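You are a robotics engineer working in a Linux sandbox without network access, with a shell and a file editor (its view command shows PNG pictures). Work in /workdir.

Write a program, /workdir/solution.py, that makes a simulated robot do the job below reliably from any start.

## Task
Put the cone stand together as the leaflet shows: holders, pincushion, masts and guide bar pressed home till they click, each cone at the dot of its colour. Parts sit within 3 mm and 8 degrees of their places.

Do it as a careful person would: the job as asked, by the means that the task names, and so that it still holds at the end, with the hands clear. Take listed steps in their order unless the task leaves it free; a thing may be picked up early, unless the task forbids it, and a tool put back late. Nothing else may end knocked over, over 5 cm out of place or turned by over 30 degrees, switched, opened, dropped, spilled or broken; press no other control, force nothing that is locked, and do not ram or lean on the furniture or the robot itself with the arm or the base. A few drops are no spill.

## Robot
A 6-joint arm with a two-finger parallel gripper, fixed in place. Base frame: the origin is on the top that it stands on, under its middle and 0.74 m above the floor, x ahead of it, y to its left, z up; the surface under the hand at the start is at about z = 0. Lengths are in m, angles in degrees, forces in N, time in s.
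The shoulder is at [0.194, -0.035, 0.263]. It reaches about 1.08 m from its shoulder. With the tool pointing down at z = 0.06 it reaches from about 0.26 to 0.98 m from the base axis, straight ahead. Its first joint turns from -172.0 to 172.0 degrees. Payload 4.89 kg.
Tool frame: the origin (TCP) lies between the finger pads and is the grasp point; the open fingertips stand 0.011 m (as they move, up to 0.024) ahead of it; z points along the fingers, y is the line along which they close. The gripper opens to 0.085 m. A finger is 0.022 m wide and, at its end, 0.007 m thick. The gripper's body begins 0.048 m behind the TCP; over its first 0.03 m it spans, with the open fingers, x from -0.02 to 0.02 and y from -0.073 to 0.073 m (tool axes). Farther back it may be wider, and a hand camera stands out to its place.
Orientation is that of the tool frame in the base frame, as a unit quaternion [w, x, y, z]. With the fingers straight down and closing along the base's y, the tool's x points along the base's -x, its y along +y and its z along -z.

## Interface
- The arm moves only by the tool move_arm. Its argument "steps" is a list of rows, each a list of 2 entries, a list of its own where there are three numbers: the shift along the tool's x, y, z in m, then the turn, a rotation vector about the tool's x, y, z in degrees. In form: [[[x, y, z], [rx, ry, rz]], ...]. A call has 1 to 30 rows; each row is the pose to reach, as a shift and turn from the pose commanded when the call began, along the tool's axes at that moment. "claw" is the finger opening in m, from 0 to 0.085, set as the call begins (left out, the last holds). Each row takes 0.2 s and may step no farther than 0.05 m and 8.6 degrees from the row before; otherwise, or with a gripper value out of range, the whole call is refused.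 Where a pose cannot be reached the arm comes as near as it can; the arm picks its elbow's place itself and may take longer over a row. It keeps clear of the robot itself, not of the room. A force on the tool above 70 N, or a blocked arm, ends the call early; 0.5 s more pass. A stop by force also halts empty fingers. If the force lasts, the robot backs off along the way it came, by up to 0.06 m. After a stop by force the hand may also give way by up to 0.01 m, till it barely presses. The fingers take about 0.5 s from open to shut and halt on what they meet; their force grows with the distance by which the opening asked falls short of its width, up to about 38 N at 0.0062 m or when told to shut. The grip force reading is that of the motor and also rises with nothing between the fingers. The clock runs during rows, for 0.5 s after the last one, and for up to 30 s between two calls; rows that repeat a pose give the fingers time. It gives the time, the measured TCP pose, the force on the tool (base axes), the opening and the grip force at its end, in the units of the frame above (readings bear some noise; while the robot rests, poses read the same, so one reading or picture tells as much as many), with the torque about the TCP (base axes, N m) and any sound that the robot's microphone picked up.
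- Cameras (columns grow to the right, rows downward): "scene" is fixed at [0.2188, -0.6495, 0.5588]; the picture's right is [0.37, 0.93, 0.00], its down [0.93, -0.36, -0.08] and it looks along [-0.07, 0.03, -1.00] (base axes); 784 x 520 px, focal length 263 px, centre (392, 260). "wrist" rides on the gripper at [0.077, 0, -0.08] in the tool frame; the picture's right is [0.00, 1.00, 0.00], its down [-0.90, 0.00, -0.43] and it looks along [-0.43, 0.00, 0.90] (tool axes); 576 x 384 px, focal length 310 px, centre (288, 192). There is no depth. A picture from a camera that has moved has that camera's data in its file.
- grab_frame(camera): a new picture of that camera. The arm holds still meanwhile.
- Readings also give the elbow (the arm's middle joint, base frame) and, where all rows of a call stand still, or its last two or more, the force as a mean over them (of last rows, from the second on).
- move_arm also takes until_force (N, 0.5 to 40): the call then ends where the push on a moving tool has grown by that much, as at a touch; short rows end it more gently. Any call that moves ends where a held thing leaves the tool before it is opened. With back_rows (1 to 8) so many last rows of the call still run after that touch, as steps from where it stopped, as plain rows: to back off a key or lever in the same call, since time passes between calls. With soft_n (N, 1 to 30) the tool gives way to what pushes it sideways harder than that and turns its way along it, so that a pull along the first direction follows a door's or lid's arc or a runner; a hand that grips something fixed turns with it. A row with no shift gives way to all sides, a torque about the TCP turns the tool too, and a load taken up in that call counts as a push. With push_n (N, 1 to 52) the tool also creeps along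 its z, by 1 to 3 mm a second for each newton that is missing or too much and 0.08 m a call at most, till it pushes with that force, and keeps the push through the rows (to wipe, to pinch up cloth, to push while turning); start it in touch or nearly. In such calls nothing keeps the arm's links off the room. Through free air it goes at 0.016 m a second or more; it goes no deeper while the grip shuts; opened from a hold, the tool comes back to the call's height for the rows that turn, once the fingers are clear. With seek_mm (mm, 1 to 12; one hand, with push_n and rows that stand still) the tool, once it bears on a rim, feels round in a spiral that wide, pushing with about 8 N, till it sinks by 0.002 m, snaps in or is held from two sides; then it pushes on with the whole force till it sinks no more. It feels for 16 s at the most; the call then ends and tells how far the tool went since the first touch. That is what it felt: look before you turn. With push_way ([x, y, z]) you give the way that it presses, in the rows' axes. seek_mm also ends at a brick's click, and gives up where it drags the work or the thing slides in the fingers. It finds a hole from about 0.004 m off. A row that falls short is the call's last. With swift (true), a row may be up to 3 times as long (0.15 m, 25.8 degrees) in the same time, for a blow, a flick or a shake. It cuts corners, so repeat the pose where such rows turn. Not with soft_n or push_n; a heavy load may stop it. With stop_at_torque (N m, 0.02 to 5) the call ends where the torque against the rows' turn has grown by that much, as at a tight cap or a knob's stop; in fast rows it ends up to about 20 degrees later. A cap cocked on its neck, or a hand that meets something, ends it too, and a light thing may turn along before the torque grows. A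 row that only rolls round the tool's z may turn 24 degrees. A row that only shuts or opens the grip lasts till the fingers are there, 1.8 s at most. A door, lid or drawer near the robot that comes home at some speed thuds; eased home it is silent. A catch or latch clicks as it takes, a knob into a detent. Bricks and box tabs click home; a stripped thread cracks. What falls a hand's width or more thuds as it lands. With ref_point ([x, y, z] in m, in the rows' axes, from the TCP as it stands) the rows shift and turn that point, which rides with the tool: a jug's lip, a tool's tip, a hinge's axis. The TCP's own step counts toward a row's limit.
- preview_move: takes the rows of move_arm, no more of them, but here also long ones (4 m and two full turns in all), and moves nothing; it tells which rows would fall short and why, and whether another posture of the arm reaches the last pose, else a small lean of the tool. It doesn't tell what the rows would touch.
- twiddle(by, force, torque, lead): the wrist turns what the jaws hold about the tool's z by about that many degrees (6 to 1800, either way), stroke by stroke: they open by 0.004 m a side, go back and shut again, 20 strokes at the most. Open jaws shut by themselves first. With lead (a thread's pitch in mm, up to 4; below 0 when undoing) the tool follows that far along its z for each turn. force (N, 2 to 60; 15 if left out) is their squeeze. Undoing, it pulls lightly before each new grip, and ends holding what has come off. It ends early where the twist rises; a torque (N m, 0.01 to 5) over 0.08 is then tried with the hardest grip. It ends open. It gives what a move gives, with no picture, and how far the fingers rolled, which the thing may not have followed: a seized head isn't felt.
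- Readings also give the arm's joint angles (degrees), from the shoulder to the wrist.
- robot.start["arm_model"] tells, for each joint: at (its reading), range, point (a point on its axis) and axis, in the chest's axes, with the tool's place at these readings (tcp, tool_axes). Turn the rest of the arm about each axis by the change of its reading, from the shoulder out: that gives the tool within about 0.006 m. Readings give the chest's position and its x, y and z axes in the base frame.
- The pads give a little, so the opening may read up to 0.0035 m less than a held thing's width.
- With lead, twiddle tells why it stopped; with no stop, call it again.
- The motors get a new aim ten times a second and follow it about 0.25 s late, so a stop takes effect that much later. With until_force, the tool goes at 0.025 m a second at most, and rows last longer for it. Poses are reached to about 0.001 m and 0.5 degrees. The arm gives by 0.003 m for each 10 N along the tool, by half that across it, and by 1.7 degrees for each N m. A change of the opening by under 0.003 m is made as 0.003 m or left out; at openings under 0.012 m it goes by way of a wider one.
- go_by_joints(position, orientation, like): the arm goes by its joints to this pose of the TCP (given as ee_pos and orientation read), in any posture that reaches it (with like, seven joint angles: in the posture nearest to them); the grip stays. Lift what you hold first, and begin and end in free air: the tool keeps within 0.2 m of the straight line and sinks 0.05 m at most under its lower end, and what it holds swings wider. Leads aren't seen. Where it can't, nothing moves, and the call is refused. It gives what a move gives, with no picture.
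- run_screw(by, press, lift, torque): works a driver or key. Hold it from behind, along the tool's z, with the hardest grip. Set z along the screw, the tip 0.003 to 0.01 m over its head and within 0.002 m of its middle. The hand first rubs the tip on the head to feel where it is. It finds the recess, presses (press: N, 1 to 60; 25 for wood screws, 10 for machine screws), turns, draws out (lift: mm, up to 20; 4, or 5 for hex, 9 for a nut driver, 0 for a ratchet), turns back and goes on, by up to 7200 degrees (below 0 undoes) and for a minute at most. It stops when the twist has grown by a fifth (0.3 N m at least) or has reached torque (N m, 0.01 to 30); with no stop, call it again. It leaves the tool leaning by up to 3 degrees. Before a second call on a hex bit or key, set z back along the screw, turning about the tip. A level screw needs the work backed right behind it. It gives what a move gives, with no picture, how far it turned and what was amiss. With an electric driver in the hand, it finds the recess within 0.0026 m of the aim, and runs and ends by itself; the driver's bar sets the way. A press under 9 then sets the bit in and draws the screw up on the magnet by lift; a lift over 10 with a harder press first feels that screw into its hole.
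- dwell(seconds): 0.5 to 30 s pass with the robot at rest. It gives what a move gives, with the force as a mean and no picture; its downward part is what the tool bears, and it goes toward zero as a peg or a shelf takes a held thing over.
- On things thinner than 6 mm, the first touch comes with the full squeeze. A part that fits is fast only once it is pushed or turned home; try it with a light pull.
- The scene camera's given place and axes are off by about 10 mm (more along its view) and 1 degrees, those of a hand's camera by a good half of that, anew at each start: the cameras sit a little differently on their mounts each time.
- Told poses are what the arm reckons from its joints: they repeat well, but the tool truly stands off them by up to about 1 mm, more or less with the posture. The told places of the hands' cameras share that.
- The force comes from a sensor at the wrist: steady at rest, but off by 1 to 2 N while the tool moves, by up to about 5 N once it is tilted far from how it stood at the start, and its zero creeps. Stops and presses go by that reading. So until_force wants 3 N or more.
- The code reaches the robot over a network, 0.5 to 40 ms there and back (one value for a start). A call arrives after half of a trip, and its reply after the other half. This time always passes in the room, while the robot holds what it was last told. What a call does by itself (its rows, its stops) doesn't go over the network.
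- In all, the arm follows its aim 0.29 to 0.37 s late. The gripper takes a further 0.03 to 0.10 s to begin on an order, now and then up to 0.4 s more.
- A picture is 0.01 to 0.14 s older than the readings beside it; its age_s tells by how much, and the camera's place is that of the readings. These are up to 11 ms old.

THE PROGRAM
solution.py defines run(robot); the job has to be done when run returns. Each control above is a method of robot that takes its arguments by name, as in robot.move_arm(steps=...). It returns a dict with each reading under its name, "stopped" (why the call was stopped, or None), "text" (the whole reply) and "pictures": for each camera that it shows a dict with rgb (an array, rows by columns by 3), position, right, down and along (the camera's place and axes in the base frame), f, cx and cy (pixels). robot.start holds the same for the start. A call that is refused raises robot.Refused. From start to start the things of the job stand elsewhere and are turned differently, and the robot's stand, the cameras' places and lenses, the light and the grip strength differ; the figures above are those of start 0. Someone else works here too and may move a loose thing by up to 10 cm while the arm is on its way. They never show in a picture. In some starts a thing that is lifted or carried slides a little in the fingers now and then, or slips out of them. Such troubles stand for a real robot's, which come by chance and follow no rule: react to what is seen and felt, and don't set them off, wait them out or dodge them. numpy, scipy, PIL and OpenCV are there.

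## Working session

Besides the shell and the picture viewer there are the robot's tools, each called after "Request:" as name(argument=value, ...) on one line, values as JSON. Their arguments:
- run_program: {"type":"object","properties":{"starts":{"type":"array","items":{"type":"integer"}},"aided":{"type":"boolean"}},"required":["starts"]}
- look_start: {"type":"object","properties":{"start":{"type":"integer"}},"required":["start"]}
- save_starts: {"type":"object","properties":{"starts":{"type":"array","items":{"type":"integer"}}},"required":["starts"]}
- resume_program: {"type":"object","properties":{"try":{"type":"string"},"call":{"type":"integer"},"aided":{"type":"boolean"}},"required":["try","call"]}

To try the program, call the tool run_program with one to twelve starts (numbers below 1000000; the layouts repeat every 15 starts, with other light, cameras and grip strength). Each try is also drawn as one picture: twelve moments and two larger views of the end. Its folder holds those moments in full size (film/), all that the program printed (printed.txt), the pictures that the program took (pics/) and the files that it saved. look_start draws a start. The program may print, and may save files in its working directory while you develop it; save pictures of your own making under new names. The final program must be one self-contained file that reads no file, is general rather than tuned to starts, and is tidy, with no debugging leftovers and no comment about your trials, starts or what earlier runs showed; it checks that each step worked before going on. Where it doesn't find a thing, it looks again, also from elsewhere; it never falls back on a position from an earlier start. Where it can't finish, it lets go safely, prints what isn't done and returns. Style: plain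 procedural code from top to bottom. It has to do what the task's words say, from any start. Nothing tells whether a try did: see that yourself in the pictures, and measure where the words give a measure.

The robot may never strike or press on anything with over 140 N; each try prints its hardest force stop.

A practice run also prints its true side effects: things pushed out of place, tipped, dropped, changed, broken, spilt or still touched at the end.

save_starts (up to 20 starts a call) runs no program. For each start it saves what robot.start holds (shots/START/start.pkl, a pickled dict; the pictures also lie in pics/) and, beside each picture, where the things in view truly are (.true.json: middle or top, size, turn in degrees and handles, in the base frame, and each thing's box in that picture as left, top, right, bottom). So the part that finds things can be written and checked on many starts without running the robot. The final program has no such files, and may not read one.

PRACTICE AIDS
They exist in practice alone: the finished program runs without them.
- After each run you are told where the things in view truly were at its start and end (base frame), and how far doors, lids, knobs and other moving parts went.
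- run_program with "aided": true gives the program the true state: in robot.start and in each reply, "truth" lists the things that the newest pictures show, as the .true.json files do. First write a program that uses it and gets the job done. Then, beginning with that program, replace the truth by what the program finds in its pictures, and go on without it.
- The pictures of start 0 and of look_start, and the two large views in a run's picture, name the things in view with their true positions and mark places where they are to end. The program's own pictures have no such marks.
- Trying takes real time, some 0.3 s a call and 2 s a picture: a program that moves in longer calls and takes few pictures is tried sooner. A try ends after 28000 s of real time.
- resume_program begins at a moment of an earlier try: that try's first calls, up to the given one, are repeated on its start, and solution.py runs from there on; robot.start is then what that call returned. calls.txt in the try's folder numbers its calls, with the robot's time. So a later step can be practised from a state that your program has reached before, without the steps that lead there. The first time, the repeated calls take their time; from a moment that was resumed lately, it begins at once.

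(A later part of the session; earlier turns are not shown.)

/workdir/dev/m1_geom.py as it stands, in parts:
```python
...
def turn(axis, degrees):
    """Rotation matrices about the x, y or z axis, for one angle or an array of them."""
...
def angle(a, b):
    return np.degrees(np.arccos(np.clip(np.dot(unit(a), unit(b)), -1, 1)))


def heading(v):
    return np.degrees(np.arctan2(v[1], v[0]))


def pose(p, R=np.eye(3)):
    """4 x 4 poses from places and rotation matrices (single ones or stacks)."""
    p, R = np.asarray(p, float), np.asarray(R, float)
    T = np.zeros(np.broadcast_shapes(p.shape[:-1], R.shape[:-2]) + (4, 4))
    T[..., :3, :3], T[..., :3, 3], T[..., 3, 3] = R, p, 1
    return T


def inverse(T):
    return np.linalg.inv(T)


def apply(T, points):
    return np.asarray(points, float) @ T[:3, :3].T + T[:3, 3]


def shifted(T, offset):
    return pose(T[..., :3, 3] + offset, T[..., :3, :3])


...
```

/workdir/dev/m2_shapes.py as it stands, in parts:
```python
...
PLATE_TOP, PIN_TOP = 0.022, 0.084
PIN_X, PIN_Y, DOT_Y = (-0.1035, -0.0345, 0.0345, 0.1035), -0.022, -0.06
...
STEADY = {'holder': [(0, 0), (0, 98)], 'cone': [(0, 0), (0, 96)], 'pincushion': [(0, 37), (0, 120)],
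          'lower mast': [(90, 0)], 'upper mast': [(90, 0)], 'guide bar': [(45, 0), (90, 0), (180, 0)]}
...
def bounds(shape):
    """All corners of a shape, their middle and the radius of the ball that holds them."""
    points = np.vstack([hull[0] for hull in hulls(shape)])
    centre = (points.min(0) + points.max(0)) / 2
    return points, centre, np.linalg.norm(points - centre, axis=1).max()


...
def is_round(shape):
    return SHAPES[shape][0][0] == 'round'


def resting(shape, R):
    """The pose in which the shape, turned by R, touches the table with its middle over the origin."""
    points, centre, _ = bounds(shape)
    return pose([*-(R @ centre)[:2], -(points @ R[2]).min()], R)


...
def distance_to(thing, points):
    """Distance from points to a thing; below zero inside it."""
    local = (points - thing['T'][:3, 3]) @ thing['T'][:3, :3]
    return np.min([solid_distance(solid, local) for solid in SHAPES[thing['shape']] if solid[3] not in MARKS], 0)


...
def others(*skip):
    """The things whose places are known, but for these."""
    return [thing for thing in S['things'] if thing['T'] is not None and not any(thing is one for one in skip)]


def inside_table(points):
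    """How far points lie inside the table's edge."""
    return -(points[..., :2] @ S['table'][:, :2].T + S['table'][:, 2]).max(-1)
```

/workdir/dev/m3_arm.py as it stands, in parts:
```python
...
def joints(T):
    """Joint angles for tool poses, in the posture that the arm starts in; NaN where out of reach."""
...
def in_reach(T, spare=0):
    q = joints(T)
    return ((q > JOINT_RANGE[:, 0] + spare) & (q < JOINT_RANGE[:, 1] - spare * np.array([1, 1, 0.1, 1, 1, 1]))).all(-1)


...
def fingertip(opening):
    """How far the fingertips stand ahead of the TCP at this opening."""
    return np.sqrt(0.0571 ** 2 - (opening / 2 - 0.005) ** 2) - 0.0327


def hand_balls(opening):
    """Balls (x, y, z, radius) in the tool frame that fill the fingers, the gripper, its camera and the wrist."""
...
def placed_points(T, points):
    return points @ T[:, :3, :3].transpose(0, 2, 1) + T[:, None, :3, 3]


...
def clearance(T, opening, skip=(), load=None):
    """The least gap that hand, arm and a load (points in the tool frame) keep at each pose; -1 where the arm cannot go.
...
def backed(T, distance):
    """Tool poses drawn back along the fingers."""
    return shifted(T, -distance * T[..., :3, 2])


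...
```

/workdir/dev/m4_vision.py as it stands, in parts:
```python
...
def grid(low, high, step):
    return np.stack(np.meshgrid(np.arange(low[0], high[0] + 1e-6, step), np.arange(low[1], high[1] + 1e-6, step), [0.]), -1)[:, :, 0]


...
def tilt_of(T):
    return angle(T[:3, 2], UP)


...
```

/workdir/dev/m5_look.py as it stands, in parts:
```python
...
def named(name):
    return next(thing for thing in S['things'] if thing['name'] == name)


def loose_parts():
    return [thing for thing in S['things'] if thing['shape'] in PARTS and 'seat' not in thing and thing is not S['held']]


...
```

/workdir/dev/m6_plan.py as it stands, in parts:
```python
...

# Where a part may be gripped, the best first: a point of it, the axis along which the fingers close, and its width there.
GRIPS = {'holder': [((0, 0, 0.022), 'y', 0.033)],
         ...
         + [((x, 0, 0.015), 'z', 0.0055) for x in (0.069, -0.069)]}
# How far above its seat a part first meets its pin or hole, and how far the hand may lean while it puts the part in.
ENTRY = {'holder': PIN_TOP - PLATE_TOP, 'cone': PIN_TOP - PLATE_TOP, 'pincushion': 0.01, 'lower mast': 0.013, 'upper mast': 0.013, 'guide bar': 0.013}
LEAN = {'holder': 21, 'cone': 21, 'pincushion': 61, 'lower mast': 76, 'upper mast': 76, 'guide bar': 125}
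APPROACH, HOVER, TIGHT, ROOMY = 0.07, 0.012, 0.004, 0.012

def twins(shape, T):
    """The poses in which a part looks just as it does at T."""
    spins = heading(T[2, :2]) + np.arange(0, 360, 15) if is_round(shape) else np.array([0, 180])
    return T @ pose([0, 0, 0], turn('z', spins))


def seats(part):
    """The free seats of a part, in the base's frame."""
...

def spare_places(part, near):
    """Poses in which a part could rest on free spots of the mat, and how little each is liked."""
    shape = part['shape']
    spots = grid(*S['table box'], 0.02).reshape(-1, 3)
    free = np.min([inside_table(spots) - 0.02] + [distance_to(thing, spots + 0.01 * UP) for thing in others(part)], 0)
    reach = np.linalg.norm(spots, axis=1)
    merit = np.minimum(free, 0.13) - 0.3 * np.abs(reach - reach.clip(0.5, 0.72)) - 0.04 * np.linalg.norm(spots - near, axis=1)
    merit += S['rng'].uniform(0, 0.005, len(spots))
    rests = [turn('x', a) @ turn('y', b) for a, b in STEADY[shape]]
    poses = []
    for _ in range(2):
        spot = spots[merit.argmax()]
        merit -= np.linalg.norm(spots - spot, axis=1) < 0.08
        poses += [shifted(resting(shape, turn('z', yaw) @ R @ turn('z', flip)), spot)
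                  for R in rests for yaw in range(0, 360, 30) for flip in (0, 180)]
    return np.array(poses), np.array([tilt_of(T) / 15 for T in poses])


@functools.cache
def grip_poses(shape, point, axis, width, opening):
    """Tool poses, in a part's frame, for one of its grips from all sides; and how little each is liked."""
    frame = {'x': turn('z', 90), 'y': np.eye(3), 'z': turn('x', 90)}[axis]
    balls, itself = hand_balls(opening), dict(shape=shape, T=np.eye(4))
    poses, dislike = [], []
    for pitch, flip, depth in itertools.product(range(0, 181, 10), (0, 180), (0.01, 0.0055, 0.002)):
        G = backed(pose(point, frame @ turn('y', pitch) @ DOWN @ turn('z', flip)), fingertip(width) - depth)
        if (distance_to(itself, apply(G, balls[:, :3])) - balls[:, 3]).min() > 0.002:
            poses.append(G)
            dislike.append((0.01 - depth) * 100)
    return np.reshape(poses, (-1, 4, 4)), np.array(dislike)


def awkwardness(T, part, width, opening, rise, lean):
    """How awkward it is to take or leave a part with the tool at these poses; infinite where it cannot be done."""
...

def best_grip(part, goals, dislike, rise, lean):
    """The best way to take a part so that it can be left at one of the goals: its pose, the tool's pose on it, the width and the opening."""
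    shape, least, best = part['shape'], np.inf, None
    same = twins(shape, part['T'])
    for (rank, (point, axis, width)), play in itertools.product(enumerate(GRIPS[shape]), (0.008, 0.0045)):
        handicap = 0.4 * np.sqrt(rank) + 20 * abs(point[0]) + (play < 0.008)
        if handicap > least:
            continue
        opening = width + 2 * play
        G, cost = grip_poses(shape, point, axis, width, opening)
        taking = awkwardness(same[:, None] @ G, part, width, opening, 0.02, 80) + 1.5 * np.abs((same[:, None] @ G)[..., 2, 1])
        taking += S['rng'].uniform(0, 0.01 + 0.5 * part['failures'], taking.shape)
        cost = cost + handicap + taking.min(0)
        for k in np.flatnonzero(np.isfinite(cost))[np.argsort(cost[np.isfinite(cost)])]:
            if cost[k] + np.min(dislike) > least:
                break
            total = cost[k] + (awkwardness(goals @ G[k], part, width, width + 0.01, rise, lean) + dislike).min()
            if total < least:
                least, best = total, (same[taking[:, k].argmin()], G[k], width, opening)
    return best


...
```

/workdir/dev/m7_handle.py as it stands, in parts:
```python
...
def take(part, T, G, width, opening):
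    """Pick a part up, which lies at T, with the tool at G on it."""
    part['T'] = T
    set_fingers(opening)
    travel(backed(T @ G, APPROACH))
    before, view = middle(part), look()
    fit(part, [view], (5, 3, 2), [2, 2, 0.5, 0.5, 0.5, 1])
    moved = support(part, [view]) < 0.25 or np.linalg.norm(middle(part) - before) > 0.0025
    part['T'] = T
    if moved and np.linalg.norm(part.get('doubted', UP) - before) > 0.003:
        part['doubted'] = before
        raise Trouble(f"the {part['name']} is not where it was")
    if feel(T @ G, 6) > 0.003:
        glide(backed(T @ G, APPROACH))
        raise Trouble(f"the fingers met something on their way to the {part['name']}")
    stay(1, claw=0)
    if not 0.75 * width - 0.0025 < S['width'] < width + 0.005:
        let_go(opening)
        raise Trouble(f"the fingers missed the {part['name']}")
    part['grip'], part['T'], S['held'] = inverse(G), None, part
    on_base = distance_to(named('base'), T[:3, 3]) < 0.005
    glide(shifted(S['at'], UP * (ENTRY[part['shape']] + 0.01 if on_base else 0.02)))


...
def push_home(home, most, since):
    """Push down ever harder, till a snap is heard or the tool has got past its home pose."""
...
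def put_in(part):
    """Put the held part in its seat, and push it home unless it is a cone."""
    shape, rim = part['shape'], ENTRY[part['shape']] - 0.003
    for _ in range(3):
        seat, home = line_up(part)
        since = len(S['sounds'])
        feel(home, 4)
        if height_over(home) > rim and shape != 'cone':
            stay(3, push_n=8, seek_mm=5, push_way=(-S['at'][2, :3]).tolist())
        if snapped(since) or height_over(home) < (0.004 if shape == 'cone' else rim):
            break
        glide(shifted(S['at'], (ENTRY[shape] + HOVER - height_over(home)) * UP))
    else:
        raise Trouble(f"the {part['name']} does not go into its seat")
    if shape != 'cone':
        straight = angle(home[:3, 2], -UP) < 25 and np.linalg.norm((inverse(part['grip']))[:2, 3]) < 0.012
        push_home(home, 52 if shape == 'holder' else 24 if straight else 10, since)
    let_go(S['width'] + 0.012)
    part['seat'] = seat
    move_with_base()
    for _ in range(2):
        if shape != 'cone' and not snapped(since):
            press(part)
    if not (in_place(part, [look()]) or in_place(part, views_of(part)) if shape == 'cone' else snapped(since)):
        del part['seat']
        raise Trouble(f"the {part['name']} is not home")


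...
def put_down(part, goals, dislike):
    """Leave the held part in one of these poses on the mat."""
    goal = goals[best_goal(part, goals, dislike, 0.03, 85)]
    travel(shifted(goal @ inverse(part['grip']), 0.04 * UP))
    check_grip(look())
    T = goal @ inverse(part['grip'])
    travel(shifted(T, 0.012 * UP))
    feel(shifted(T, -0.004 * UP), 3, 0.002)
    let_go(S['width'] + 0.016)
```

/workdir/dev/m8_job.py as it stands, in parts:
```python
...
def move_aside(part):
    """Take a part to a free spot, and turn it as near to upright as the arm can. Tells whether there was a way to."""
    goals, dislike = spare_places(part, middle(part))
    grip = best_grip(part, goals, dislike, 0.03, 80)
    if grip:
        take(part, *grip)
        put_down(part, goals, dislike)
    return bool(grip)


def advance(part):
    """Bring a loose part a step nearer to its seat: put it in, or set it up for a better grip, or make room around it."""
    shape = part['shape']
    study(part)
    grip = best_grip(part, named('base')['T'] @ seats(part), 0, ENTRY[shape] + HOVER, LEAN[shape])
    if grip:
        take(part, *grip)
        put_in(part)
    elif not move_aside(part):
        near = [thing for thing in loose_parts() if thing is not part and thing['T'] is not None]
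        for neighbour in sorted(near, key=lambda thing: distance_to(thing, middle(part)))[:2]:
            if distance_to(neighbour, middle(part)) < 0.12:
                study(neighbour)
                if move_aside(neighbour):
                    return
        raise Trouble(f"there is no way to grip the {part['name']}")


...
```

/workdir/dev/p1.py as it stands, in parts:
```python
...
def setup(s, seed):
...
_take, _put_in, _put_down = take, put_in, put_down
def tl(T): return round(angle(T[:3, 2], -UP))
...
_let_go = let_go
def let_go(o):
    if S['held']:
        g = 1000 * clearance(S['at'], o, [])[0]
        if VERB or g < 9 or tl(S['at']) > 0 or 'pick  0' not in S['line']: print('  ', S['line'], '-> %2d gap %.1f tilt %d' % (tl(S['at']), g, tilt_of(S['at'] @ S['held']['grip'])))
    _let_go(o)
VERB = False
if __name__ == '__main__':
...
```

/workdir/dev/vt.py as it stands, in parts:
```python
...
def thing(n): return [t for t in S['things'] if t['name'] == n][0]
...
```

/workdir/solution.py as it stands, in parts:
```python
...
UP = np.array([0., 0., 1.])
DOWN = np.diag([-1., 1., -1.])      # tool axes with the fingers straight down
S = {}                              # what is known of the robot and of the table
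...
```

View /workdir/tmp/a.png

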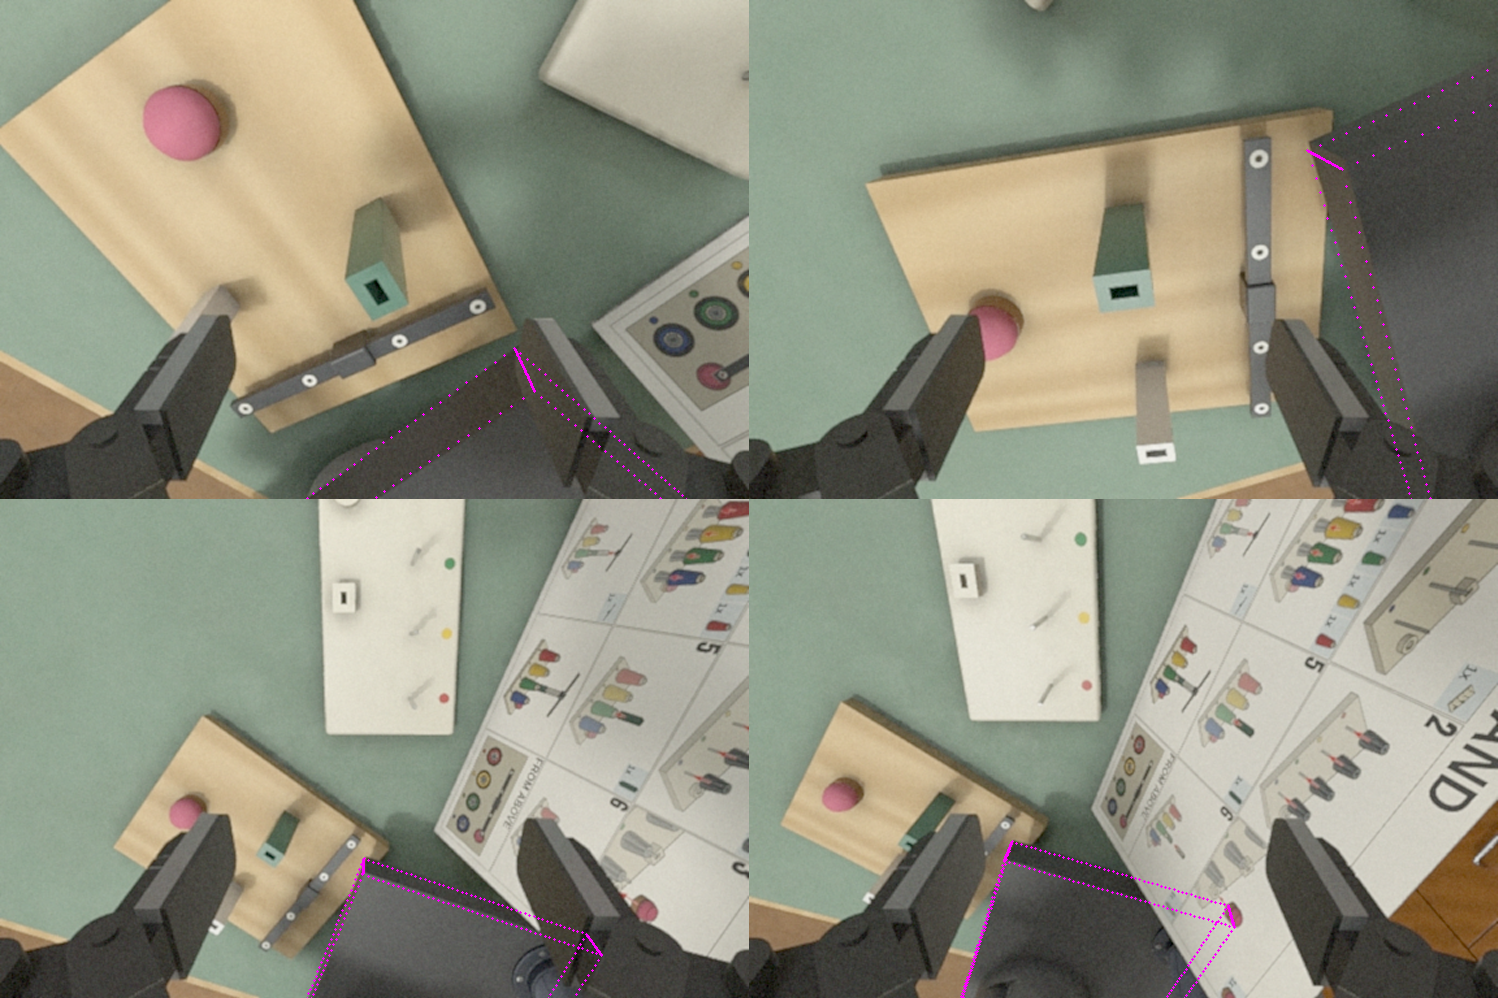

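```bash
cd /workdir/dev && python3 - <<'EOF'
p='m6_plan.py'; s=open(p).read()
a=s.index("# Where a part may be gripped"); b=s.index("# How far above its seat")
s=s[:a]+'''# Where a part may be gripped, the best first: a point of it, how the fingers are turned from closing along its y, and its width there.
GRIPS = {'holder': [((0, 0, 0.022), ('z', 0), 0.033)],
         'cone': [((0, 0, 0.058), ('z', 0), 0.047), ((0, 0, 0.042), ('z', 0), 0.05), ((0, 0, 0.074), ('z', 0), 0.044)],
         'pincushion': [((0, 0, 0.012), ('z', 0), 0.038)],
         'lower mast': [((0, 0, 0.065), ('z', 0), 0.018), ((0, 0, 0.065), ('z', 90), 0.024)],
         'upper mast': [((0, 0, 0.05), ('z', 0), 0.015), ((0, 0, 0.05), ('z', 90), 0.021)],
         'guide bar': [((0, 0, 0.015), ('z', 0), 0.0175)]
         + [((x, 0, 0.015), ('x', roll), 0.0145) for roll in (0, 17, -17) for x in (0.055, -0.055, 0.07, 0.088)]
         + [((x, 0, 0.015), ('x', 90), 0.0055) for x in (0.069, -0.069)]}
'''+s[b:]
s=s.replace("""'guide bar': 125}""","""'guide bar': 76}""")
a=s.index("def spare_places"); b=s.index("@functools.cache\ndef grip_poses")
s=s[:a]+'''def spare_places(part, near):
    """Poses in which a part could be left for a while, and how little each is liked."""
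    shape = part['shape']
    spots = grid(*S['table box'], 0.02).reshape(-1, 3)
    free = np.min([inside_table(spots) - 0.02] + [distance_to(thing, spots + 0.01 * UP) for thing in others(part)], 0)
    reach = np.linalg.norm(spots, axis=1)
    merit = np.minimum(free, 0.13) - 0.3 * np.abs(reach - reach.clip(0.5, 0.72)) - 0.04 * np.linalg.norm(spots - near, axis=1)
    merit += S['rng'].uniform(0, 0.005, len(spots))
    poses = []
    for _ in range(2):
        spot = spots[merit.argmax()]
        merit -= np.linalg.norm(spots - spot, axis=1) < 0.08
        poses += [shifted(resting(shape, turn('z', yaw) @ turn('x', a) @ turn('y', b) @ turn('z', flip)), spot)
                  for a, b in STEADY[shape] for yaw in range(0, 360, 30) for flip in (0, 180)]
    if shape == 'guide bar' and all('seat' in thing for thing in S['things'] if thing['shape'] == 'cone'):
        # laid across two cones it stays upright, with its tenon hanging between them and its hub free to be gripped
        poses += [T for x in np.convolve(PIN_X, [0.5, 0.5], 'valid') for T in twins(shape, named('base')['T'] @ pose([x, PIN_Y, PLATE_TOP + 0.086]))]
    poses = np.array(poses)
    tilts = np.array([tilt_of(T) for T in poses])
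    dislike = tilts / 15
    if is_round(shape):     # one that is left lying has to be taken next by a hand that leans toward its top
        leaning = turn('z', heading(poses[:, :2, 2].T)) @ turn('y', 40) @ DOWN
        for flip in (0, 180):
            T = pose(placed_points(poses, bounds(shape)[1][None])[:, 0] + 0.03 * UP, leaning @ turn('z', flip))
            dislike += np.minimum(awkwardness(T, part, 0.04, 0.06, 0.02, 80), 4) * (tilts > 60)
    return poses, dislike


'''+s[b:]
s=s.replace("def grip_poses(shape, point, axis, width, opening):","def grip_poses(shape, point, twist, width, opening):")
s=s.replace("    frame = {'x': turn('z', 90), 'y': np.eye(3), 'z': turn('x', 90)}[axis]\n","").replace("pose(point, frame @ turn('y', pitch)","pose(point, turn(*twist) @ turn('y', pitch)")
s=s.replace("def best_grip(part, goals, dislike, rise, lean):","def best_grip(part, grips, goals, dislike, rise, lean):")
s=s.replace("(rank, (point, axis, width)), play in itertools.product(enumerate(GRIPS[shape])","(rank, (point, twist, width)), play in itertools.product(enumerate(grips)").replace("grip_poses(shape, point, axis, width, opening)","grip_poses(shape, point, twist, width, opening)")
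s=s.replace("width, opening, 0.02, 80) + 1.5","width, opening, LIFT, 80) + 1.5")
s=s.replace("APPROACH, HOVER, TIGHT, ROOMY = 0.07, 0.012, 0.004, 0.012","APPROACH, LIFT, HOVER = 0.07, 0.017, 0.012\nTIGHT, ROOMY = 0.004, 0.012     # the least gap around the hand, and the gap that is sought")
s=s.replace("+ 0.5 * part['failures']","+ 0.4 * part['failures']")
open(p,'w').write(s)
p='m7_handle.py'; s=open(p).read()
s=s.replace("if on_base else 0.02)","if on_base else LIFT)")
s=s.replace("""        straight = angle(home[:3, 2], -UP) < 25 and np.linalg.norm((inverse(part['grip']))[:2, 3]) < 0.012
        push_home(home, 52 if shape == 'holder' else 24 if straight else 10, since)
""","""        push_home(home, 52 if shape == 'holder' else 24 if angle(home[:3, 2], -UP) < 25 else 10, since)
""")
open(p,'w').write(s)
p='m8_job.py'; s=open(p).read()
s=s.replace("best_grip(part, goals, dislike, 0.03, 80)","best_grip(part, GRIPS[part['shape']], goals, dislike, 0.03, 95)")
s=s.replace("    grip = best_grip(part, named('base')['T'] @ seats(part)","    centred = [grip for grip in GRIPS[shape] if grip[0][0] == 0]\n    grip = best_grip(part, centred, named('base')['T'] @ seats(part)")
open(p,'w').write(s)
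p='m7_handle.py'; s=open(p).read()
s=s.replace("dislike, 0.03, 85)","dislike, 0.03, 100)")
open(p,'w').write(s)
EOF
(timeout 560 python3 p1.py 0 1 2 3 4 5 6 7 > /tmp/a.txt 2>&1 & timeout 560 python3 p1.py 8 9 10 11 12 13 14 > /tmp/b.txt 2>&1; wait); cat /tmp/a.txt /tmp/b.txt | uniq -c | cut -c5-
```

```text
  1 start 0
  1    holder      t 98 pick  2 roll  0 gap 18.2 at [-5.  0. 23.] op 8 ->  2 gap 13.9 tilt 98
  1    holder      t 98 pick 38 roll  0 gap  4.4 at [-2.  0. 21.] op 8 -> 60 gap 17.2 tilt 0
  1    holder      t 99 pick 39 roll  0 gap 13.0 at [-2.  0. 21.] op 8 -> 60 gap 17.2 tilt 0
  1    green cone  t 96 pick 15 roll 14 gap 16.0 at [-5.  0. 43.] op 8 ->  4 gap 31.4 tilt 96
  1    green cone  t 96 pick 36 roll  0 gap 11.4 at [-5.  0. 55.] op 8 -> 60 gap 20.7 tilt 0
  1    lower mast  t  0 pick 10 roll  0 gap 58.3 at [-2.  0. 55.] op 8 -> 10 gap 25.5 tilt 0
  1    upper mast  t  0 pick 20 roll  0 gap 58.3 at [-3.  0. 41.] op 8 -> 20 gap 37.7 tilt 0
  7 Trying again: there is no way to grip the guide bar.
  1    left ['guide bar'] calls 183 rows 1584 27 s
  1 start 1
  1    holder      t110 pick 28 roll 28 gap  5.9 at [-2.  0. 23.] op 8 -> 12 gap 17.0 tilt 98
  1    holder      t 98 pick 38 roll  0 gap  4.4 at [-2.  0. 21.] op 8 -> 60 gap 17.2 tilt 0
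  1    holder      t 98 pick 41 roll 14 gap  4.0 at [-2.  0. 21.] op 8 -> 60 gap 17.2 tilt 0
  1    holder      t 99 pick 19 roll  0 gap 12.4 at [-5.  0. 21.] op 8 -> 18 gap 8.1 tilt 98
  1    holder      t 98 pick 38 roll  0 gap  4.4 at [-2.  0. 21.] op 8 -> 60 gap 17.2 tilt 0
  1    holder      t 99 pick 39 roll  0 gap  6.9 at [-5.  0. 19.] op 8 -> 60 gap 13.7 tilt 0
  1    left [] calls 210 rows 1872 20 s
  1 start 2
  1    holder      t 99 pick 39 roll  0 gap 11.7 at [-2.  0. 21.] op 8 -> 60 gap 17.2 tilt 0
  1    holder      t 99 pick 39 roll  0 gap 13.0 at [-2.  0. 21.] op 8 -> 60 gap 17.2 tilt 0
  1    upper mast  t  0 pick 20 roll  0 gap 48.5 at [-3.  0. 41.] op 8 -> 20 gap 37.7 tilt 0
  1    guide bar   t  0 pick 10 roll  0 gap 16.3 at [69.  0. 10.] op 8 -> 10 gap 12.3 tilt 0
  1    left [] calls 175 rows 1469 15 s
  1 start 3
  1    holder      t 99 pick  1 roll  0 gap 13.6 at [-5.  0. 23.] op 8 ->  2 gap 13.9 tilt 98
  1    holder      t 98 pick 38 roll  0 gap  4.4 at [-2.  0. 21.] op 8 -> 60 gap 17.2 tilt 0
  1    yellow cone t 96 pick 46 roll  0 gap 12.4 at [-8.  0. 52.] op 8 -> 50 gap 59.4 tilt 0
  1    upper mast  t  0 pick 20 roll  0 gap 35.3 at [-3.  0. 41.] op 8 -> 20 gap 37.7 tilt 0
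  1    guide bar   t  0 pick 10 roll  0 gap 13.6 at [69.  0. 10.] op 8 -> 10 gap 12.3 tilt 0
  1    left [] calls 183 rows 1614 18 s
  1 start 4
  1    holder      t 99 pick  1 roll  0 gap 18.6 at [-5.  0. 23.] op 8 ->  2 gap 13.9 tilt 98
  1    holder      t 98 pick 38 roll  0 gap  4.4 at [-2.  0. 21.] op 8 -> 60 gap 17.2 tilt 0
  1    holder      t 99 pick  1 roll  0 gap 18.6 at [-5.  0. 23.] op 8 ->  2 gap 13.9 tilt 98
 24    holder      t 98 pick  2 roll  0 gap 16.3 at [-2.  0. 22.] op 8 ->  2 gap 20.9 tilt 98
  1    left ['red cone', 'yellow cone', 'green cone', 'blue cone', 'pincushion', 'lower mast', 'upper mast', 'holder', 'guide bar'] calls 286 rows 1733 42 s
  1 start 5
  1    holder      t 99 pick  1 roll  0 gap 18.6 at [-5.  0. 23.] op 8 ->  2 gap 13.9 tilt 98
  1    holder      t 98 pick 38 roll  0 gap  4.0 at [-2.  0. 21.] op 8 -> 60 gap 17.2 tilt 0
  1    holder      t 99 pick  1 roll  0 gap 17.5 at [-5.  0. 23.] op 8 ->  2 gap 13.9 tilt 98
  1    holder      t 98 pick 38 roll  0 gap  4.4 at [-2.  0. 21.] op 8 -> 60 gap 17.2 tilt 0
  1    green cone  t 96 pick 16 roll 14 gap 13.6 at [-5.  0. 58.] op 8 ->  6 gap 26.8 tilt 96
  1    green cone  t 96 pick 36 roll  0 gap 11.4 at [-5.  0. 55.] op 8 -> 60 gap 20.7 tilt 0
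  1    upper mast  t  0 pick 20 roll  0 gap 36.0 at [-2.  0. 45.] op 8 -> 20 gap 41.9 tilt 0
  1    guide bar   t  0 pick 10 roll  0 gap 16.3 at [69.  0. 10.] op 8 -> 10 gap 12.3 tilt 0
  1    left [] calls 216 rows 1934 25 s
  1 start 6
  1    holder      t 99 pick  9 roll  0 gap 15.7 at [-5.  0. 22.] op 8 ->  8 gap 11.6 tilt 98
  1    holder      t 98 pick 38 roll  0 gap  4.4 at [-2.  0. 21.] op 8 -> 60 gap 17.2 tilt 0
  1    holder      t 99 pick  1 roll  0 gap 18.6 at [-5.  0. 23.] op 8 ->  2 gap 13.9 tilt 98
  2    holder      t 98 pick  2 roll  0 gap 16.3 at [-2.  0. 22.] op 8 ->  2 gap 20.9 tilt 98
  1    holder      t 98 pick 38 roll  0 gap  4.4 at [-2.  0. 21.] op 8 -> 60 gap 17.2 tilt 0
  1    pincushion  t117 pick 27 roll  0 gap 10.8 at [-10.   0.  12.] op 8 -> 53 gap 7.6 tilt 36
  1    pincushion  t 36 pick 27 roll  0 gap 20.5 at [-0.  0. 10.] op 8 -> 10 gap 15.4 tilt 0
  1    green cone  t 96 pick 14 roll  0 gap 13.6 at [-9.  0. 45.] op 8 -> 14 gap 19.0 tilt 96
  1    green cone  t 96 pick 36 roll  0 gap 11.4 at [-5.  0. 55.] op 8 -> 60 gap 20.6 tilt 0
  1    upper mast  t  0 pick 20 roll  0 gap 58.3 at [-3.  0. 41.] op 8 -> 20 gap 37.7 tilt 0
  1    guide bar   t  0 pick 10 roll  0 gap 16.3 at [69.  0. 10.] op 8 -> 10 gap 12.3 tilt 0
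  1    left [] calls 242 rows 2055 34 s
  1 start 7
  1    holder      t 99 pick  1 roll  0 gap 18.6 at [-5.  0. 23.] op 8 ->  2 gap 13.9 tilt 98
  1    holder      t 98 pick  2 roll  0 gap 16.3 at [-2.  0. 22.] op 8 ->  2 gap 20.9 tilt 98
  1    holder      t 98 pick 38 roll  0 gap  4.4 at [-2.  0. 21.] op 8 -> 60 gap 17.2 tilt 0
  1    holder      t 99 pick  1 roll  0 gap 18.6 at [-5.  0. 23.] op 8 ->  2 gap 13.9 tilt 98
  1    holder      t 98 pick  2 roll  0 gap 16.3 at [-2.  0. 22.] op 8 ->  2 gap 20.9 tilt 98
  1    holder      t 98 pick 38 roll  0 gap  4.4 at [-2.  0. 21.] op 8 -> 60 gap 17.2 tilt 0
  1    holder      t 84 pick 28 roll 14 gap 13.7 at [-2.  0. 21.] op 8 -> 60 gap 17.2 tilt 0
  1    pincushion  t 37 pick 22 roll 17 gap 10.4 at [-1.  0. 10.] op 8 -> 20 gap 9.5 tilt 0
  1    upper mast  t  0 pick 20 roll  0 gap 38.7 at [-0. -3. 41.] op 8 -> 20 gap 38.0 tilt 0
  1    guide bar   t  0 pick 50 roll  0 gap 11.1 at [-2.  0. 14.] op 8 -> 50 gap 9.3 tilt 0
  1    left [] calls 220 rows 1912 20 s
  1 start 8
  1    holder      t 98 pick  8 roll  0 gap 14.9 at [-5.  0. 22.] op 8 ->  8 gap 11.6 tilt 98
  1    holder      t 98 pick 38 roll  0 gap  4.4 at [-2.  0. 21.] op 8 -> 60 gap 17.2 tilt 0
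  1    holder      t 98 pick 38 roll  0 gap 13.3 at [-2.  0. 21.] op 8 -> 60 gap 17.2 tilt 0
  1    holder      t 99 pick  1 roll  0 gap 10.5 at [-5.  0. 23.] op 8 ->  2 gap 13.9 tilt 98
  1    holder      t 98 pick 38 roll  0 gap  4.4 at [-2.  0. 21.] op 8 -> 60 gap 17.2 tilt 0
  1    holder      t 99 pick 15 roll 14 gap 11.0 at [-2.  0. 22.] op 8 ->  2 gap 20.9 tilt 98
  1    holder      t 98 pick 38 roll  0 gap  4.4 at [-2.  0. 21.] op 8 -> 60 gap 17.2 tilt 0
  1    upper mast  t  0 pick 20 roll  0 gap 37.7 at [-3.  0. 41.] op 8 -> 20 gap 37.7 tilt 0
  1 Trying again: there is no free way.
  1    guide bar   t  0 pick 10 roll  0 gap 16.3 at [69.  0. 10.] op 8 -> 10 gap 5.1 tilt 0
  1    guide bar   t  0 pick 10 roll  0 gap 10.2 at [70.  0. 13.] op 8 -> 10 gap 14.7 tilt 0
  1    left [] calls 233 rows 2012 33 s
  1 start 9
  1    holder      t 99 pick  1 roll  0 gap 18.6 at [-5.  0. 23.] op 8 ->  2 gap 13.9 tilt 98
  1    holder      t 98 pick 38 roll  0 gap  4.4 at [-2.  0. 21.] op 8 -> 60 gap 17.2 tilt 0
  1    lower mast  t  0 pick 10 roll  0 gap 58.3 at [-2.  0. 55.] op 8 -> 10 gap 25.5 tilt 0
  1    upper mast  t  0 pick 20 roll  0 gap 58.3 at [-3.  0. 41.] op 8 -> 20 gap 37.7 tilt 0
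  1    guide bar   t  0 pick 34 roll 17 gap  5.6 at [-56.  -1.  13.] op 8 -> 40 gap 2.8 tilt 44
  1    guide bar   t 44 pick 45 roll 45 gap  4.3 at [ 0.  0. 13.] op 5 ->  0 gap 15.5 tilt 0
  1    left [] calls 173 rows 1540 13 s
  1 start 10
  1    holder      t 83 pick 27 roll 14 gap 14.1 at [-2.  0. 21.] op 8 -> 60 gap 17.2 tilt 0
  7 Trying again: there is no way to grip the green cone.
  1    left ['green cone', 'lower mast', 'upper mast', 'guide bar'] calls 103 rows 904 9 s
  1 start 11
  1    holder      t  0 pick 30 roll  0 gap 11.8 at [-5.  0. 13.] op 8 -> 30 gap 11.6 tilt 0
  1    holder      t  0 pick 10 roll  0 gap 12.4 at [-1.  0. 17.] op 8 -> 10 gap 16.2 tilt 0
  1    holder      t 99 pick  9 roll  0 gap 15.7 at [-5.  0. 22.] op 8 ->  8 gap 11.6 tilt 98
  1    holder      t 98 pick 38 roll  0 gap  4.4 at [-2.  0. 21.] op 8 -> 60 gap 17.2 tilt 0
  1    holder      t 99 pick 25 roll 14 gap  6.9 at [-2.  0. 23.] op 8 -> 22 gap 13.3 tilt 97
  1    holder      t 97 pick 38 roll  0 gap  4.4 at [-2.  0. 21.] op 8 -> 60 gap 17.2 tilt 0
  1    left [] calls 191 rows 1697 13 s
  1 start 12
  1    holder      t 99 pick 39 roll  0 gap 13.0 at [-2.  0. 21.] op 8 -> 60 gap 17.2 tilt 0
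  1    holder      t 99 pick  1 roll  0 gap 18.6 at [-5.  0. 23.] op 8 ->  2 gap 13.9 tilt 98
  1    holder      t 98 pick 38 roll  0 gap  4.4 at [-2.  0. 21.] op 8 -> 60 gap 17.2 tilt 0
  1    holder      t 99 pick 39 roll  0 gap 13.0 at [-2.  0. 21.] op 8 -> 60 gap 17.2 tilt 0
  1    lower mast  t  0 pick 10 roll  0 gap 55.8 at [-2.  0. 55.] op 8 -> 10 gap 25.5 tilt 0
  1    upper mast  t  0 pick 30 roll  0 gap 58.3 at [-5.  0. 41.] op 8 -> 30 gap 36.6 tilt 0
  1 Trying again: there is no free way.
  1    guide bar   t  0 pick 20 roll  0 gap 13.1 at [68.  0. 10.] op 8 -> 20 gap 1.8 tilt 0
  1    guide bar   t  0 pick 10 roll  0 gap 10.2 at [88.  0. 13.] op 8 -> 10 gap 29.2 tilt 0
  1    left [] calls 211 rows 1785 27 s
  1 start 13
  1    holder      t 98 pick  2 roll  0 gap 18.2 at [-5.  0. 23.] op 8 ->  2 gap 13.9 tilt 98
  1    holder      t 98 pick 38 roll  0 gap  4.4 at [-2.  0. 21.] op 8 -> 60 gap 17.2 tilt 0
  1    yellow cone t 96 pick 14 roll  0 gap 14.8 at [-9.  0. 45.] op 8 -> 14 gap 19.0 tilt 96
  1    holder      t 99 pick 21 roll  0 gap 18.4 at [-2.  0. 23.] op 8 -> 22 gap 13.3 tilt 97
  1    holder      t 97 pick 38 roll  0 gap  4.4 at [-2.  0. 21.] op 8 -> 60 gap 10.0 tilt 0
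  1    holder      t 99 pick 49 roll  0 gap  4.2 at [-2.  0. 21.] op 8 -> 50 gap 19.5 tilt 0
  1    yellow cone t 96 pick 36 roll  0 gap 11.4 at [-5.  0. 55.] op 8 -> 60 gap 20.1 tilt 0
  1    upper mast  t  0 pick 20 roll  0 gap 47.4 at [-3.  0. 41.] op 8 -> 20 gap 37.7 tilt 0
  1    guide bar   t  0 pick 10 roll  0 gap 16.3 at [69.  0. 10.] op 8 -> 10 gap 12.3 tilt 0
  1    left [] calls 230 rows 2074 26 s
  1 start 14
  1    holder      t 99 pick  1 roll  0 gap 18.6 at [-5.  0. 23.] op 8 ->  2 gap 13.9 tilt 98
  2    holder      t 98 pick  2 roll  0 gap 16.3 at [-2.  0. 22.] op 8 ->  2 gap 20.9 tilt 98
  1    holder      t 98 pick 38 roll  0 gap  4.4 at [-2.  0. 21.] op 8 -> 60 gap 17.2 tilt 0
  1    holder      t 99 pick 11 roll  0 gap 15.0 at [-5.  0. 24.] op 8 -> 12 gap 10.2 tilt 98
  1    holder      t 98 pick 38 roll  0 gap  4.4 at [-2.  0. 21.] op 8 -> 60 gap 15.2 tilt 0
  1    holder      t 99 pick  1 roll  0 gap 18.6 at [-5.  0. 23.] op 8 ->  2 gap 13.9 tilt 98
  3    holder      t 98 pick  2 roll  0 gap 16.3 at [-2.  0. 22.] op 8 ->  2 gap 20.9 tilt 98
  1    holder      t 98 pick 38 roll  0 gap  4.4 at [-2.  0. 21.] op 8 -> 60 gap 15.2 tilt 0
  1    pincushion  t156 pick 16 roll  0 gap 14.0 at [-6.  0. 20.] op 8 -> 20 gap 9.8 tilt 119
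  1    pincushion  t119 pick 40 roll  0 gap 13.9 at [-2.  0. 12.] op 8 -> 43 gap 20.0 tilt 37
  1    pincushion  t 37 pick 37 roll  0 gap 17.6 at [ 0.  0. 10.] op 8 ->  0 gap 11.9 tilt 0
  1    green cone  t 96 pick 16 roll  0 gap 16.8 at [-10.   0.  56.] op 8 -> 80 gap 12.7 tilt 0
  1    blue cone   t 96 pick  6 roll  0 gap  9.1 at [-10.   0.  74.] op 8 -> 90 gap 2.0 tilt 0
  1    upper mast  t  0 pick 20 roll  0 gap 40.4 at [-3.  0. 41.] op 8 -> 20 gap 37.7 tilt 0
  1    guide bar   t  0 pick 10 roll  0 gap 16.3 at [69.  0. 10.] op 8 -> 10 gap 12.3 tilt 0
  1    left [] calls 304 rows 2570 46 s
```

```bash
cd /workdir/dev && cat > p3.py <<'EOF'
exec(open('p1.py').read().split("if __name__")[0])
setup(0, 0); print(S['mount'])
for o in (0.033, 0.049):
  b = hand_balls(o)
  for tilt in (30, 38, 45, 50, -50, -60, -70, -80):
    T = backed(pose([0, 0, 0.0146], turn('y', tilt) @ DOWN), fingertip(0.033) - 0.002)
    z = apply(T, b[:, :3])[:, 2] - b[:, 3]; k = z.argmin(); print(o, tilt, b[k], z[k].round(4), 'cam', z[-3].round(4))
print(resting('holder', turn('y', 98)), bounds('holder')[1])
EOF
python3 p3.py
```

```text
[[-0.    -0.902 -0.431  0.077]
 [ 1.    -0.     0.     0.   ]
 [-0.    -0.431  0.902 -0.08 ]
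 [ 0.     0.     0.     1.   ]]
0.033 30 [-0.011  0.017  0.023  0.   ] 0.0074 cam 0.1301
0.033 38 [-0.011  0.017  0.023  0.   ] 0.0063 cam 0.1306
0.033 45 [-0.011  0.017  0.023  0.   ] 0.0054 cam 0.1288
0.033 50 [-0.011  0.017  0.023  0.   ] 0.0049 cam 0.1263
0.033 -50 [ 0.083  0.    -0.095  0.027] -0.0014 cam -0.0014
0.033 -60 [ 0.083  0.    -0.095  0.027] -0.0263 cam -0.0263
0.033 -70 [ 0.083  0.    -0.095  0.027] -0.0509 cam -0.0509
0.033 -80 [ 0.083  0.    -0.095  0.027] -0.0742 cam -0.0742
0.049 30 [-0.011  0.025  0.021  0.   ] 0.0093 cam 0.1301
0.049 38 [-0.011  0.025  0.021  0.   ] 0.008 cam 0.1306
0.049 45 [-0.011  0.025  0.021  0.   ] 0.007 cam 0.1288
0.049 50 [-0.011  0.025  0.021  0.   ] 0.0063 cam 0.1263
0.049 -50 [ 0.083  0.    -0.095  0.027] -0.0014 cam -0.0014
0.049 -60 [ 0.083  0.    -0.095  0.027] -0.0263 cam -0.0263
0.049 -70 [ 0.083  0.    -0.095  0.027] -0.0509 cam -0.0509
0.049 -80 [ 0.083  0.    -0.095  0.027] -0.0742 cam -0.0742
[[-0.139  0.     0.99  -0.022]
 [ 0.     1.     0.    -0.   ]
 [-0.99   0.    -0.139  0.018]
 [ 0.     0.     0.     1.   ]] [0.    0.    0.022]
```

```bash
cd /workdir/dev && python3 - <<'EOF'
p='p1.py'; s=open(p).read()
s=s.replace("""    _let_go(o)
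VERB""","""    held = S['held']; _let_go(o)
    if held and S.pop('down', 0): held['T'] = shifted(held['T'], 0.004 * UP)
def put_down(*a):
    S['down'] = 1; _put_down(*a)
VERB""")
open(p,'w').write(s)
p='m6_plan.py'; s=open(p).read()
s=s.replace("for x in (0.055, -0.055, 0.07, 0.088)]","for x in (0.069, -0.069, 0.088)]")
s=s.replace("    dislike = tilts / 15\n","    dislike = tilts / 15 + 10 * (tilts > 5) * (shape == 'guide bar')\n")
open(p,'w').write(s)
EOF
cat > p2.py <<'EOF'
exec(open('p1.py').read().split("if __name__")[0])
for s in [int(a) for a in sys.argv[1:]]:
    setup(s, s); bar = named('guide bar')
    for t in loose_parts():
        if t is not bar: t['T'] = None
    print(s, bar['T'][:3, 3], heading(bar['T'][:3, 0]))
    for point, axis, width in GRIPS['guide bar'][:10] + [((x, 0, 0.015), ('x', r), 0.0145) for x in (0.069, 0.088) for r in (28, -28)]:
        G, c = grip_poses('guide bar', point, axis, width, width + 0.009)
        if not len(G): print(point, axis, 'none'); continue
        T = (twins('guide bar', bar['T'])[:, None] @ G).reshape(-1, 4, 4)
        r = in_reach(T, 2); g = clearance(T, width + 0.009, [bar]); gb = clearance(backed(T, 0.07), width + 0.009, [bar]); gl = clearance(shifted(T, 0.016 * UP), width, [bar])
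        a = awkwardness(T, bar, width, width + 0.009, 0.016, 80); m = np.min([g, gb, gl], 0)
        print(point, axis, len(G), 'reach', r.sum(), 'all', np.isfinite(a).sum(), [(tl(T[k]), round(g[k] * 1000), round(gb[k] * 1000), round(gl[k] * 1000), round(joints(T[k])[2]), round(T[k][1, 3], 2)) for k in np.argsort(-m)[:4]])
EOF
python3 p2.py 0 9 | sed 's/np.float64//g'; python3 mont.py a 1 2 ../shots/10/pics/000_scene.png ../shots/13/pics/000_scene.png ../shots/1/pics/000_scene.png ../shots/6/pics/000_scene.png; ls ../tmp; cat mont.py
```

```text
0 [ 0.194 -0.122  0.019] 73.0
(0, 0, 0.015) ('z', 0) 94 reach 46 all 0 [(40, -24, -7, -17, 154, (-0.13)), (40, -25, -6, -18, 153, (-0.14)), (40, -26, -6, -16, 154, (-0.13)), (50, -27, -15, -24, 148, (-0.13))]
(0.069, 0, 0.015) ('x', 0) 114 reach 93 all 0 [(60, -5, 4, -10, 132, (-0.2)), (60, -6, 4, -12, 131, (-0.21)), (60, -3, 4, -12, 132, (-0.2)), (50, -10, 11, -14, 138, (-0.2))]
(-0.069, 0, 0.015) ('x', 0) 64 reach 11 all 0 [(140, -442, -549, -410, 112, (-0.07)), (140, -448, -555, -416, 111, (-0.07)), (150, -490, -611, -458, 109, (-0.06)), (150, -498, -619, -466, 108, (-0.07))]
(0.088, 0, 0.015) ('x', 0) 114 reach 107 all 0 [(60, -2, -1, -2, 129, (-0.22)), (60, -2, -1, -2, 129, (-0.22)), (60, -2, -1, -2, 130, (-0.22)), (50, 3, 26, -4, 135, (-0.22))]
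(0.069, 0, 0.015) ('x', 17) 114 reach 145 all 0 [(52, -8, -5, -14, 140, (-0.2)), (52, -8, -5, -14, 140, (-0.2)), (52, -8, -5, -16, 141, (-0.2)), (52, -8, -5, -16, 141, (-0.2))]
(-0.069, 0, 0.015) ('x', 17) 64 reach 32 all 0 [(128, -352, -438, -320, 114, (-0.07)), (128, -358, -444, -326, 113, (-0.07)), (128, -362, -448, -330, 113, (-0.07)), (137, -417, -520, -385, 109, (-0.07))]
(0.088, 0, 0.015) ('x', 17) 114 reach 149 all 0 [(52, -13, -4, -5, 138, (-0.22)), (52, -13, -4, -5, 138, (-0.22)), (52, -13, -4, -5, 138, (-0.22)), (52, -13, -4, -5, 138, (-0.22))]
(0.069, 0, 0.015) ('x', -17) 114 reach 171 all 0 [(61, -7, 4, -8, 129, (-0.2)), (61, -4, 4, -8, 128, (-0.21)), (71, -5, -8, -9, 124, (-0.21)), (71, -7, -7, -9, 125, (-0.2))]
(-0.069, 0, 0.015) ('x', -17) 64 reach 34 all 2 [(43, 4, 20, 4, 155, (-0.07)), (43, 4, 32, 14, 155, (-0.07)), (43, -1, 30, 12, 155, (-0.07)), (43, -1, 18, 4, 155, (-0.07))]
(0.088, 0, 0.015) ('x', -17) 114 reach 173 all 0 [(61, 0, 7, -1, 126, (-0.23)), (52, 2, 21, -4, 131, (-0.22)), (52, 2, 10, -4, 131, (-0.22)), (61, -3, 6, -4, 126, (-0.22))]
(0.069, 0, 0.015) ('x', 28) 114 reach 167 all 8 [(28, 10, 58, 37, 156, (-0.06)), (28, 10, 58, 37, 156, (-0.06)), (30, 7, 58, 35, 157, (-0.06)), (30, 7, 58, 35, 157, (-0.06))]
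(0.069, 0, 0.015) ('x', -28) 114 reach 179 all 0 [(28, 2, 33, 7, 152, (-0.19)), (28, 2, 33, 7, 152, (-0.19)), (28, 0, 31, 4, 152, (-0.19)), (28, 0, 31, 4, 152, (-0.19))]
(0.088, 0, 0.015) ('x', 28) 114 reach 173 all 8 [(28, 10, 58, 37, 156, (-0.04)), (28, 10, 58, 37, 156, (-0.04)), (30, 7, 58, 40, 156, (-0.04)), (30, 7, 58, 40, 156, (-0.04))]
(0.088, 0, 0.015) ('x', -28) 114 reach 183 all 0 [(47, -1, 6, 0, 132, (-0.22)), (47, -1, 35, 0, 132, (-0.22)), (40, -2, 30, 0, 137, (-0.22)), (40, -2, 30, 0, 137, (-0.22))]
9 [ 0.194 -0.131  0.019] 75.0
(0, 0, 0.015) ('z', 0) 94 reach 39 all 0 [(40, -24, -5, -16, 152, (-0.14)), (40, -25, -5, -16, 152, (-0.14)), (40, -25, -5, -17, 151, (-0.14)), (50, -26, -14, -21, 146, (-0.14))]
(0.069, 0, 0.015) ('x', 0) 114 reach 95 all 0 [(60, 4, 12, -3, 129, (-0.22)), (60, 2, 12, -6, 130, (-0.21)), (50, -2, 24, -7, 135, (-0.21)), (60, 0, 12, -8, 130, (-0.21))]
(-0.069, 0, 0.015) ('x', 0) 64 reach 14 all 0 [(140, -442, -549, -410, 111, (-0.08)), (140, -448, -555, -416, 110, (-0.08)), (150, -490, -611, -458, 108, (-0.07)), (150, -498, -619, -466, 107, (-0.07))]
(0.088, 0, 0.015) ('x', 0) 114 reach 96 all 2 [(60, 6, 8, 6, 126, (-0.23)), (60, 5, 8, 6, 127, (-0.23)), (50, 12, 32, 4, 133, (-0.23)), (50, 8, 33, 3, 133, (-0.23))]
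(0.069, 0, 0.015) ('x', 17) 114 reach 141 all 0 [(52, -4, 3, -7, 138, (-0.21)), (52, -4, 3, -7, 138, (-0.21)), (52, -4, 2, -9, 138, (-0.21)), (52, -4, 2, -9, 138, (-0.21))]
(-0.069, 0, 0.015) ('x', 17) 64 reach 32 all 0 [(128, -352, -438, -320, 113, (-0.08)), (128, -358, -444, -326, 112, (-0.08)), (128, -362, -448, -330, 111, (-0.08)), (137, -417, -520, -385, 108, (-0.07))]
(0.088, 0, 0.015) ('x', 17) 114 reach 147 all 0 [(43, -1, -4, 1, 142, (-0.23)), (43, -1, -4, 1, 142, (-0.23)), (43, 1, -5, 1, 142, (-0.23)), (43, 1, -5, 1, 142, (-0.23))]
(0.069, 0, 0.015) ('x', -17) 114 reach 169 all 0 [(61, 0, 20, 0, 126, (-0.22)), (71, -1, 5, -1, 121, (-0.22)), (71, -3, 4, -1, 122, (-0.22)), (61, -3, 23, -3, 127, (-0.21))]
(-0.069, 0, 0.015) ('x', -17) 64 reach 34 all 2 [(34, 7, 42, 16, 157, (-0.08)), (34, 7, 42, 20, 157, (-0.08)), (43, 4, 29, 7, 153, (-0.08)), (43, 4, 32, 13, 153, (-0.08))]
(0.088, 0, 0.015) ('x', -17) 114 reach 183 all 0 [(43, 4, 39, 3, 134, (-0.23)), (43, 4, 39, 3, 134, (-0.23)), (34, 3, 31, 2, 140, (-0.23)), (34, 3, 31, 2, 140, (-0.23))]
(0.069, 0, 0.015) ('x', 28) 114 reach 153 all 4 [(28, 10, 58, 36, 156, (-0.07)), (28, 10, 58, 36, 156, (-0.07)), (28, 4, 58, 34, 157, (-0.07)), (28, 4, 58, 34, 157, (-0.07))]
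(0.069, 0, 0.015) ('x', -28) 114 reach 178 all 2 [(28, 4, 36, 9, 151, (-0.2)), (28, 4, 36, 9, 151, (-0.2)), (28, 2, 34, 7, 151, (-0.2)), (28, 2, 34, 7, 151, (-0.2))]
(0.088, 0, 0.015) ('x', 28) 114 reach 169 all 8 [(28, 10, 58, 36, 156, (-0.05)), (28, 10, 58, 36, 156, (-0.05)), (30, 7, 58, 36, 157, (-0.04)), (30, 7, 58, 36, 157, (-0.04))]
(0.088, 0, 0.015) ('x', -28) 114 reach 183 all 0 [(34, 3, 36, 6, 140, (-0.23)), (34, 3, 36, 6, 140, (-0.23)), (40, 1, 40, 6, 135, (-0.23)), (40, 1, 40, 6, 135, (-0.23))]
a.png
b.png
c.png
cal.pkl
found.pkl
px.pkl
sc0.png
sc1.png
sc2.png
sc3.png
import sys
from PIL import Image
out, sc, cols = sys.argv[1], float(sys.argv[2]), int(sys.argv[3]); fs = sys.argv[4:]
ims = [Image.open(f).convert('RGB') for f in fs]
ims = [i.resize((int(i.width*sc), int(i.height*sc)), Image.LANCZOS) for i in ims]
w = max(i.width for i in ims); h = max(i.height for i in ims)
W = Image.new('RGB', (w*cols, h*((len(ims)+cols-1)//cols)))
for k, i in enumerate(ims): W.paste(i, (k % cols*w, k//cols*h))
W.save(out)Traceback (most recent call last):
    format = EXTENSION[ext]
             ~~~~~~~~~^^^^^
KeyError: ''

The above exception was the direct cause of the following exception:

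Traceback (most recent call last):
  File "/workdir/dev/mont.py", line 9, in <module>
    W.save(out)
    ~~~~~~^^^^^
ValueError: unknown file extension: 
```

```bash
cd /workdir/dev && python3 mont.py ../tmp/a.png 0.9 2 ../shots/10/pics/000_scene.png ../shots/13/pics/000_scene.png ../shots/1/pics/000_scene.png ../shots/6/pics/000_scene.png && grep -n "0.069" m6_plan.py && grep -n "def put_down" p1.py
```

```text
12:         + [((x, 0, 0.015), ('x', roll), 0.0145) for roll in (0, 17, -17) for x in (0.069, -0.069, 0.088)]
13:         + [((x, 0, 0.015), ('x', 90), 0.0055) for x in (0.069, -0.069)]}
66:def put_down(*a):
```

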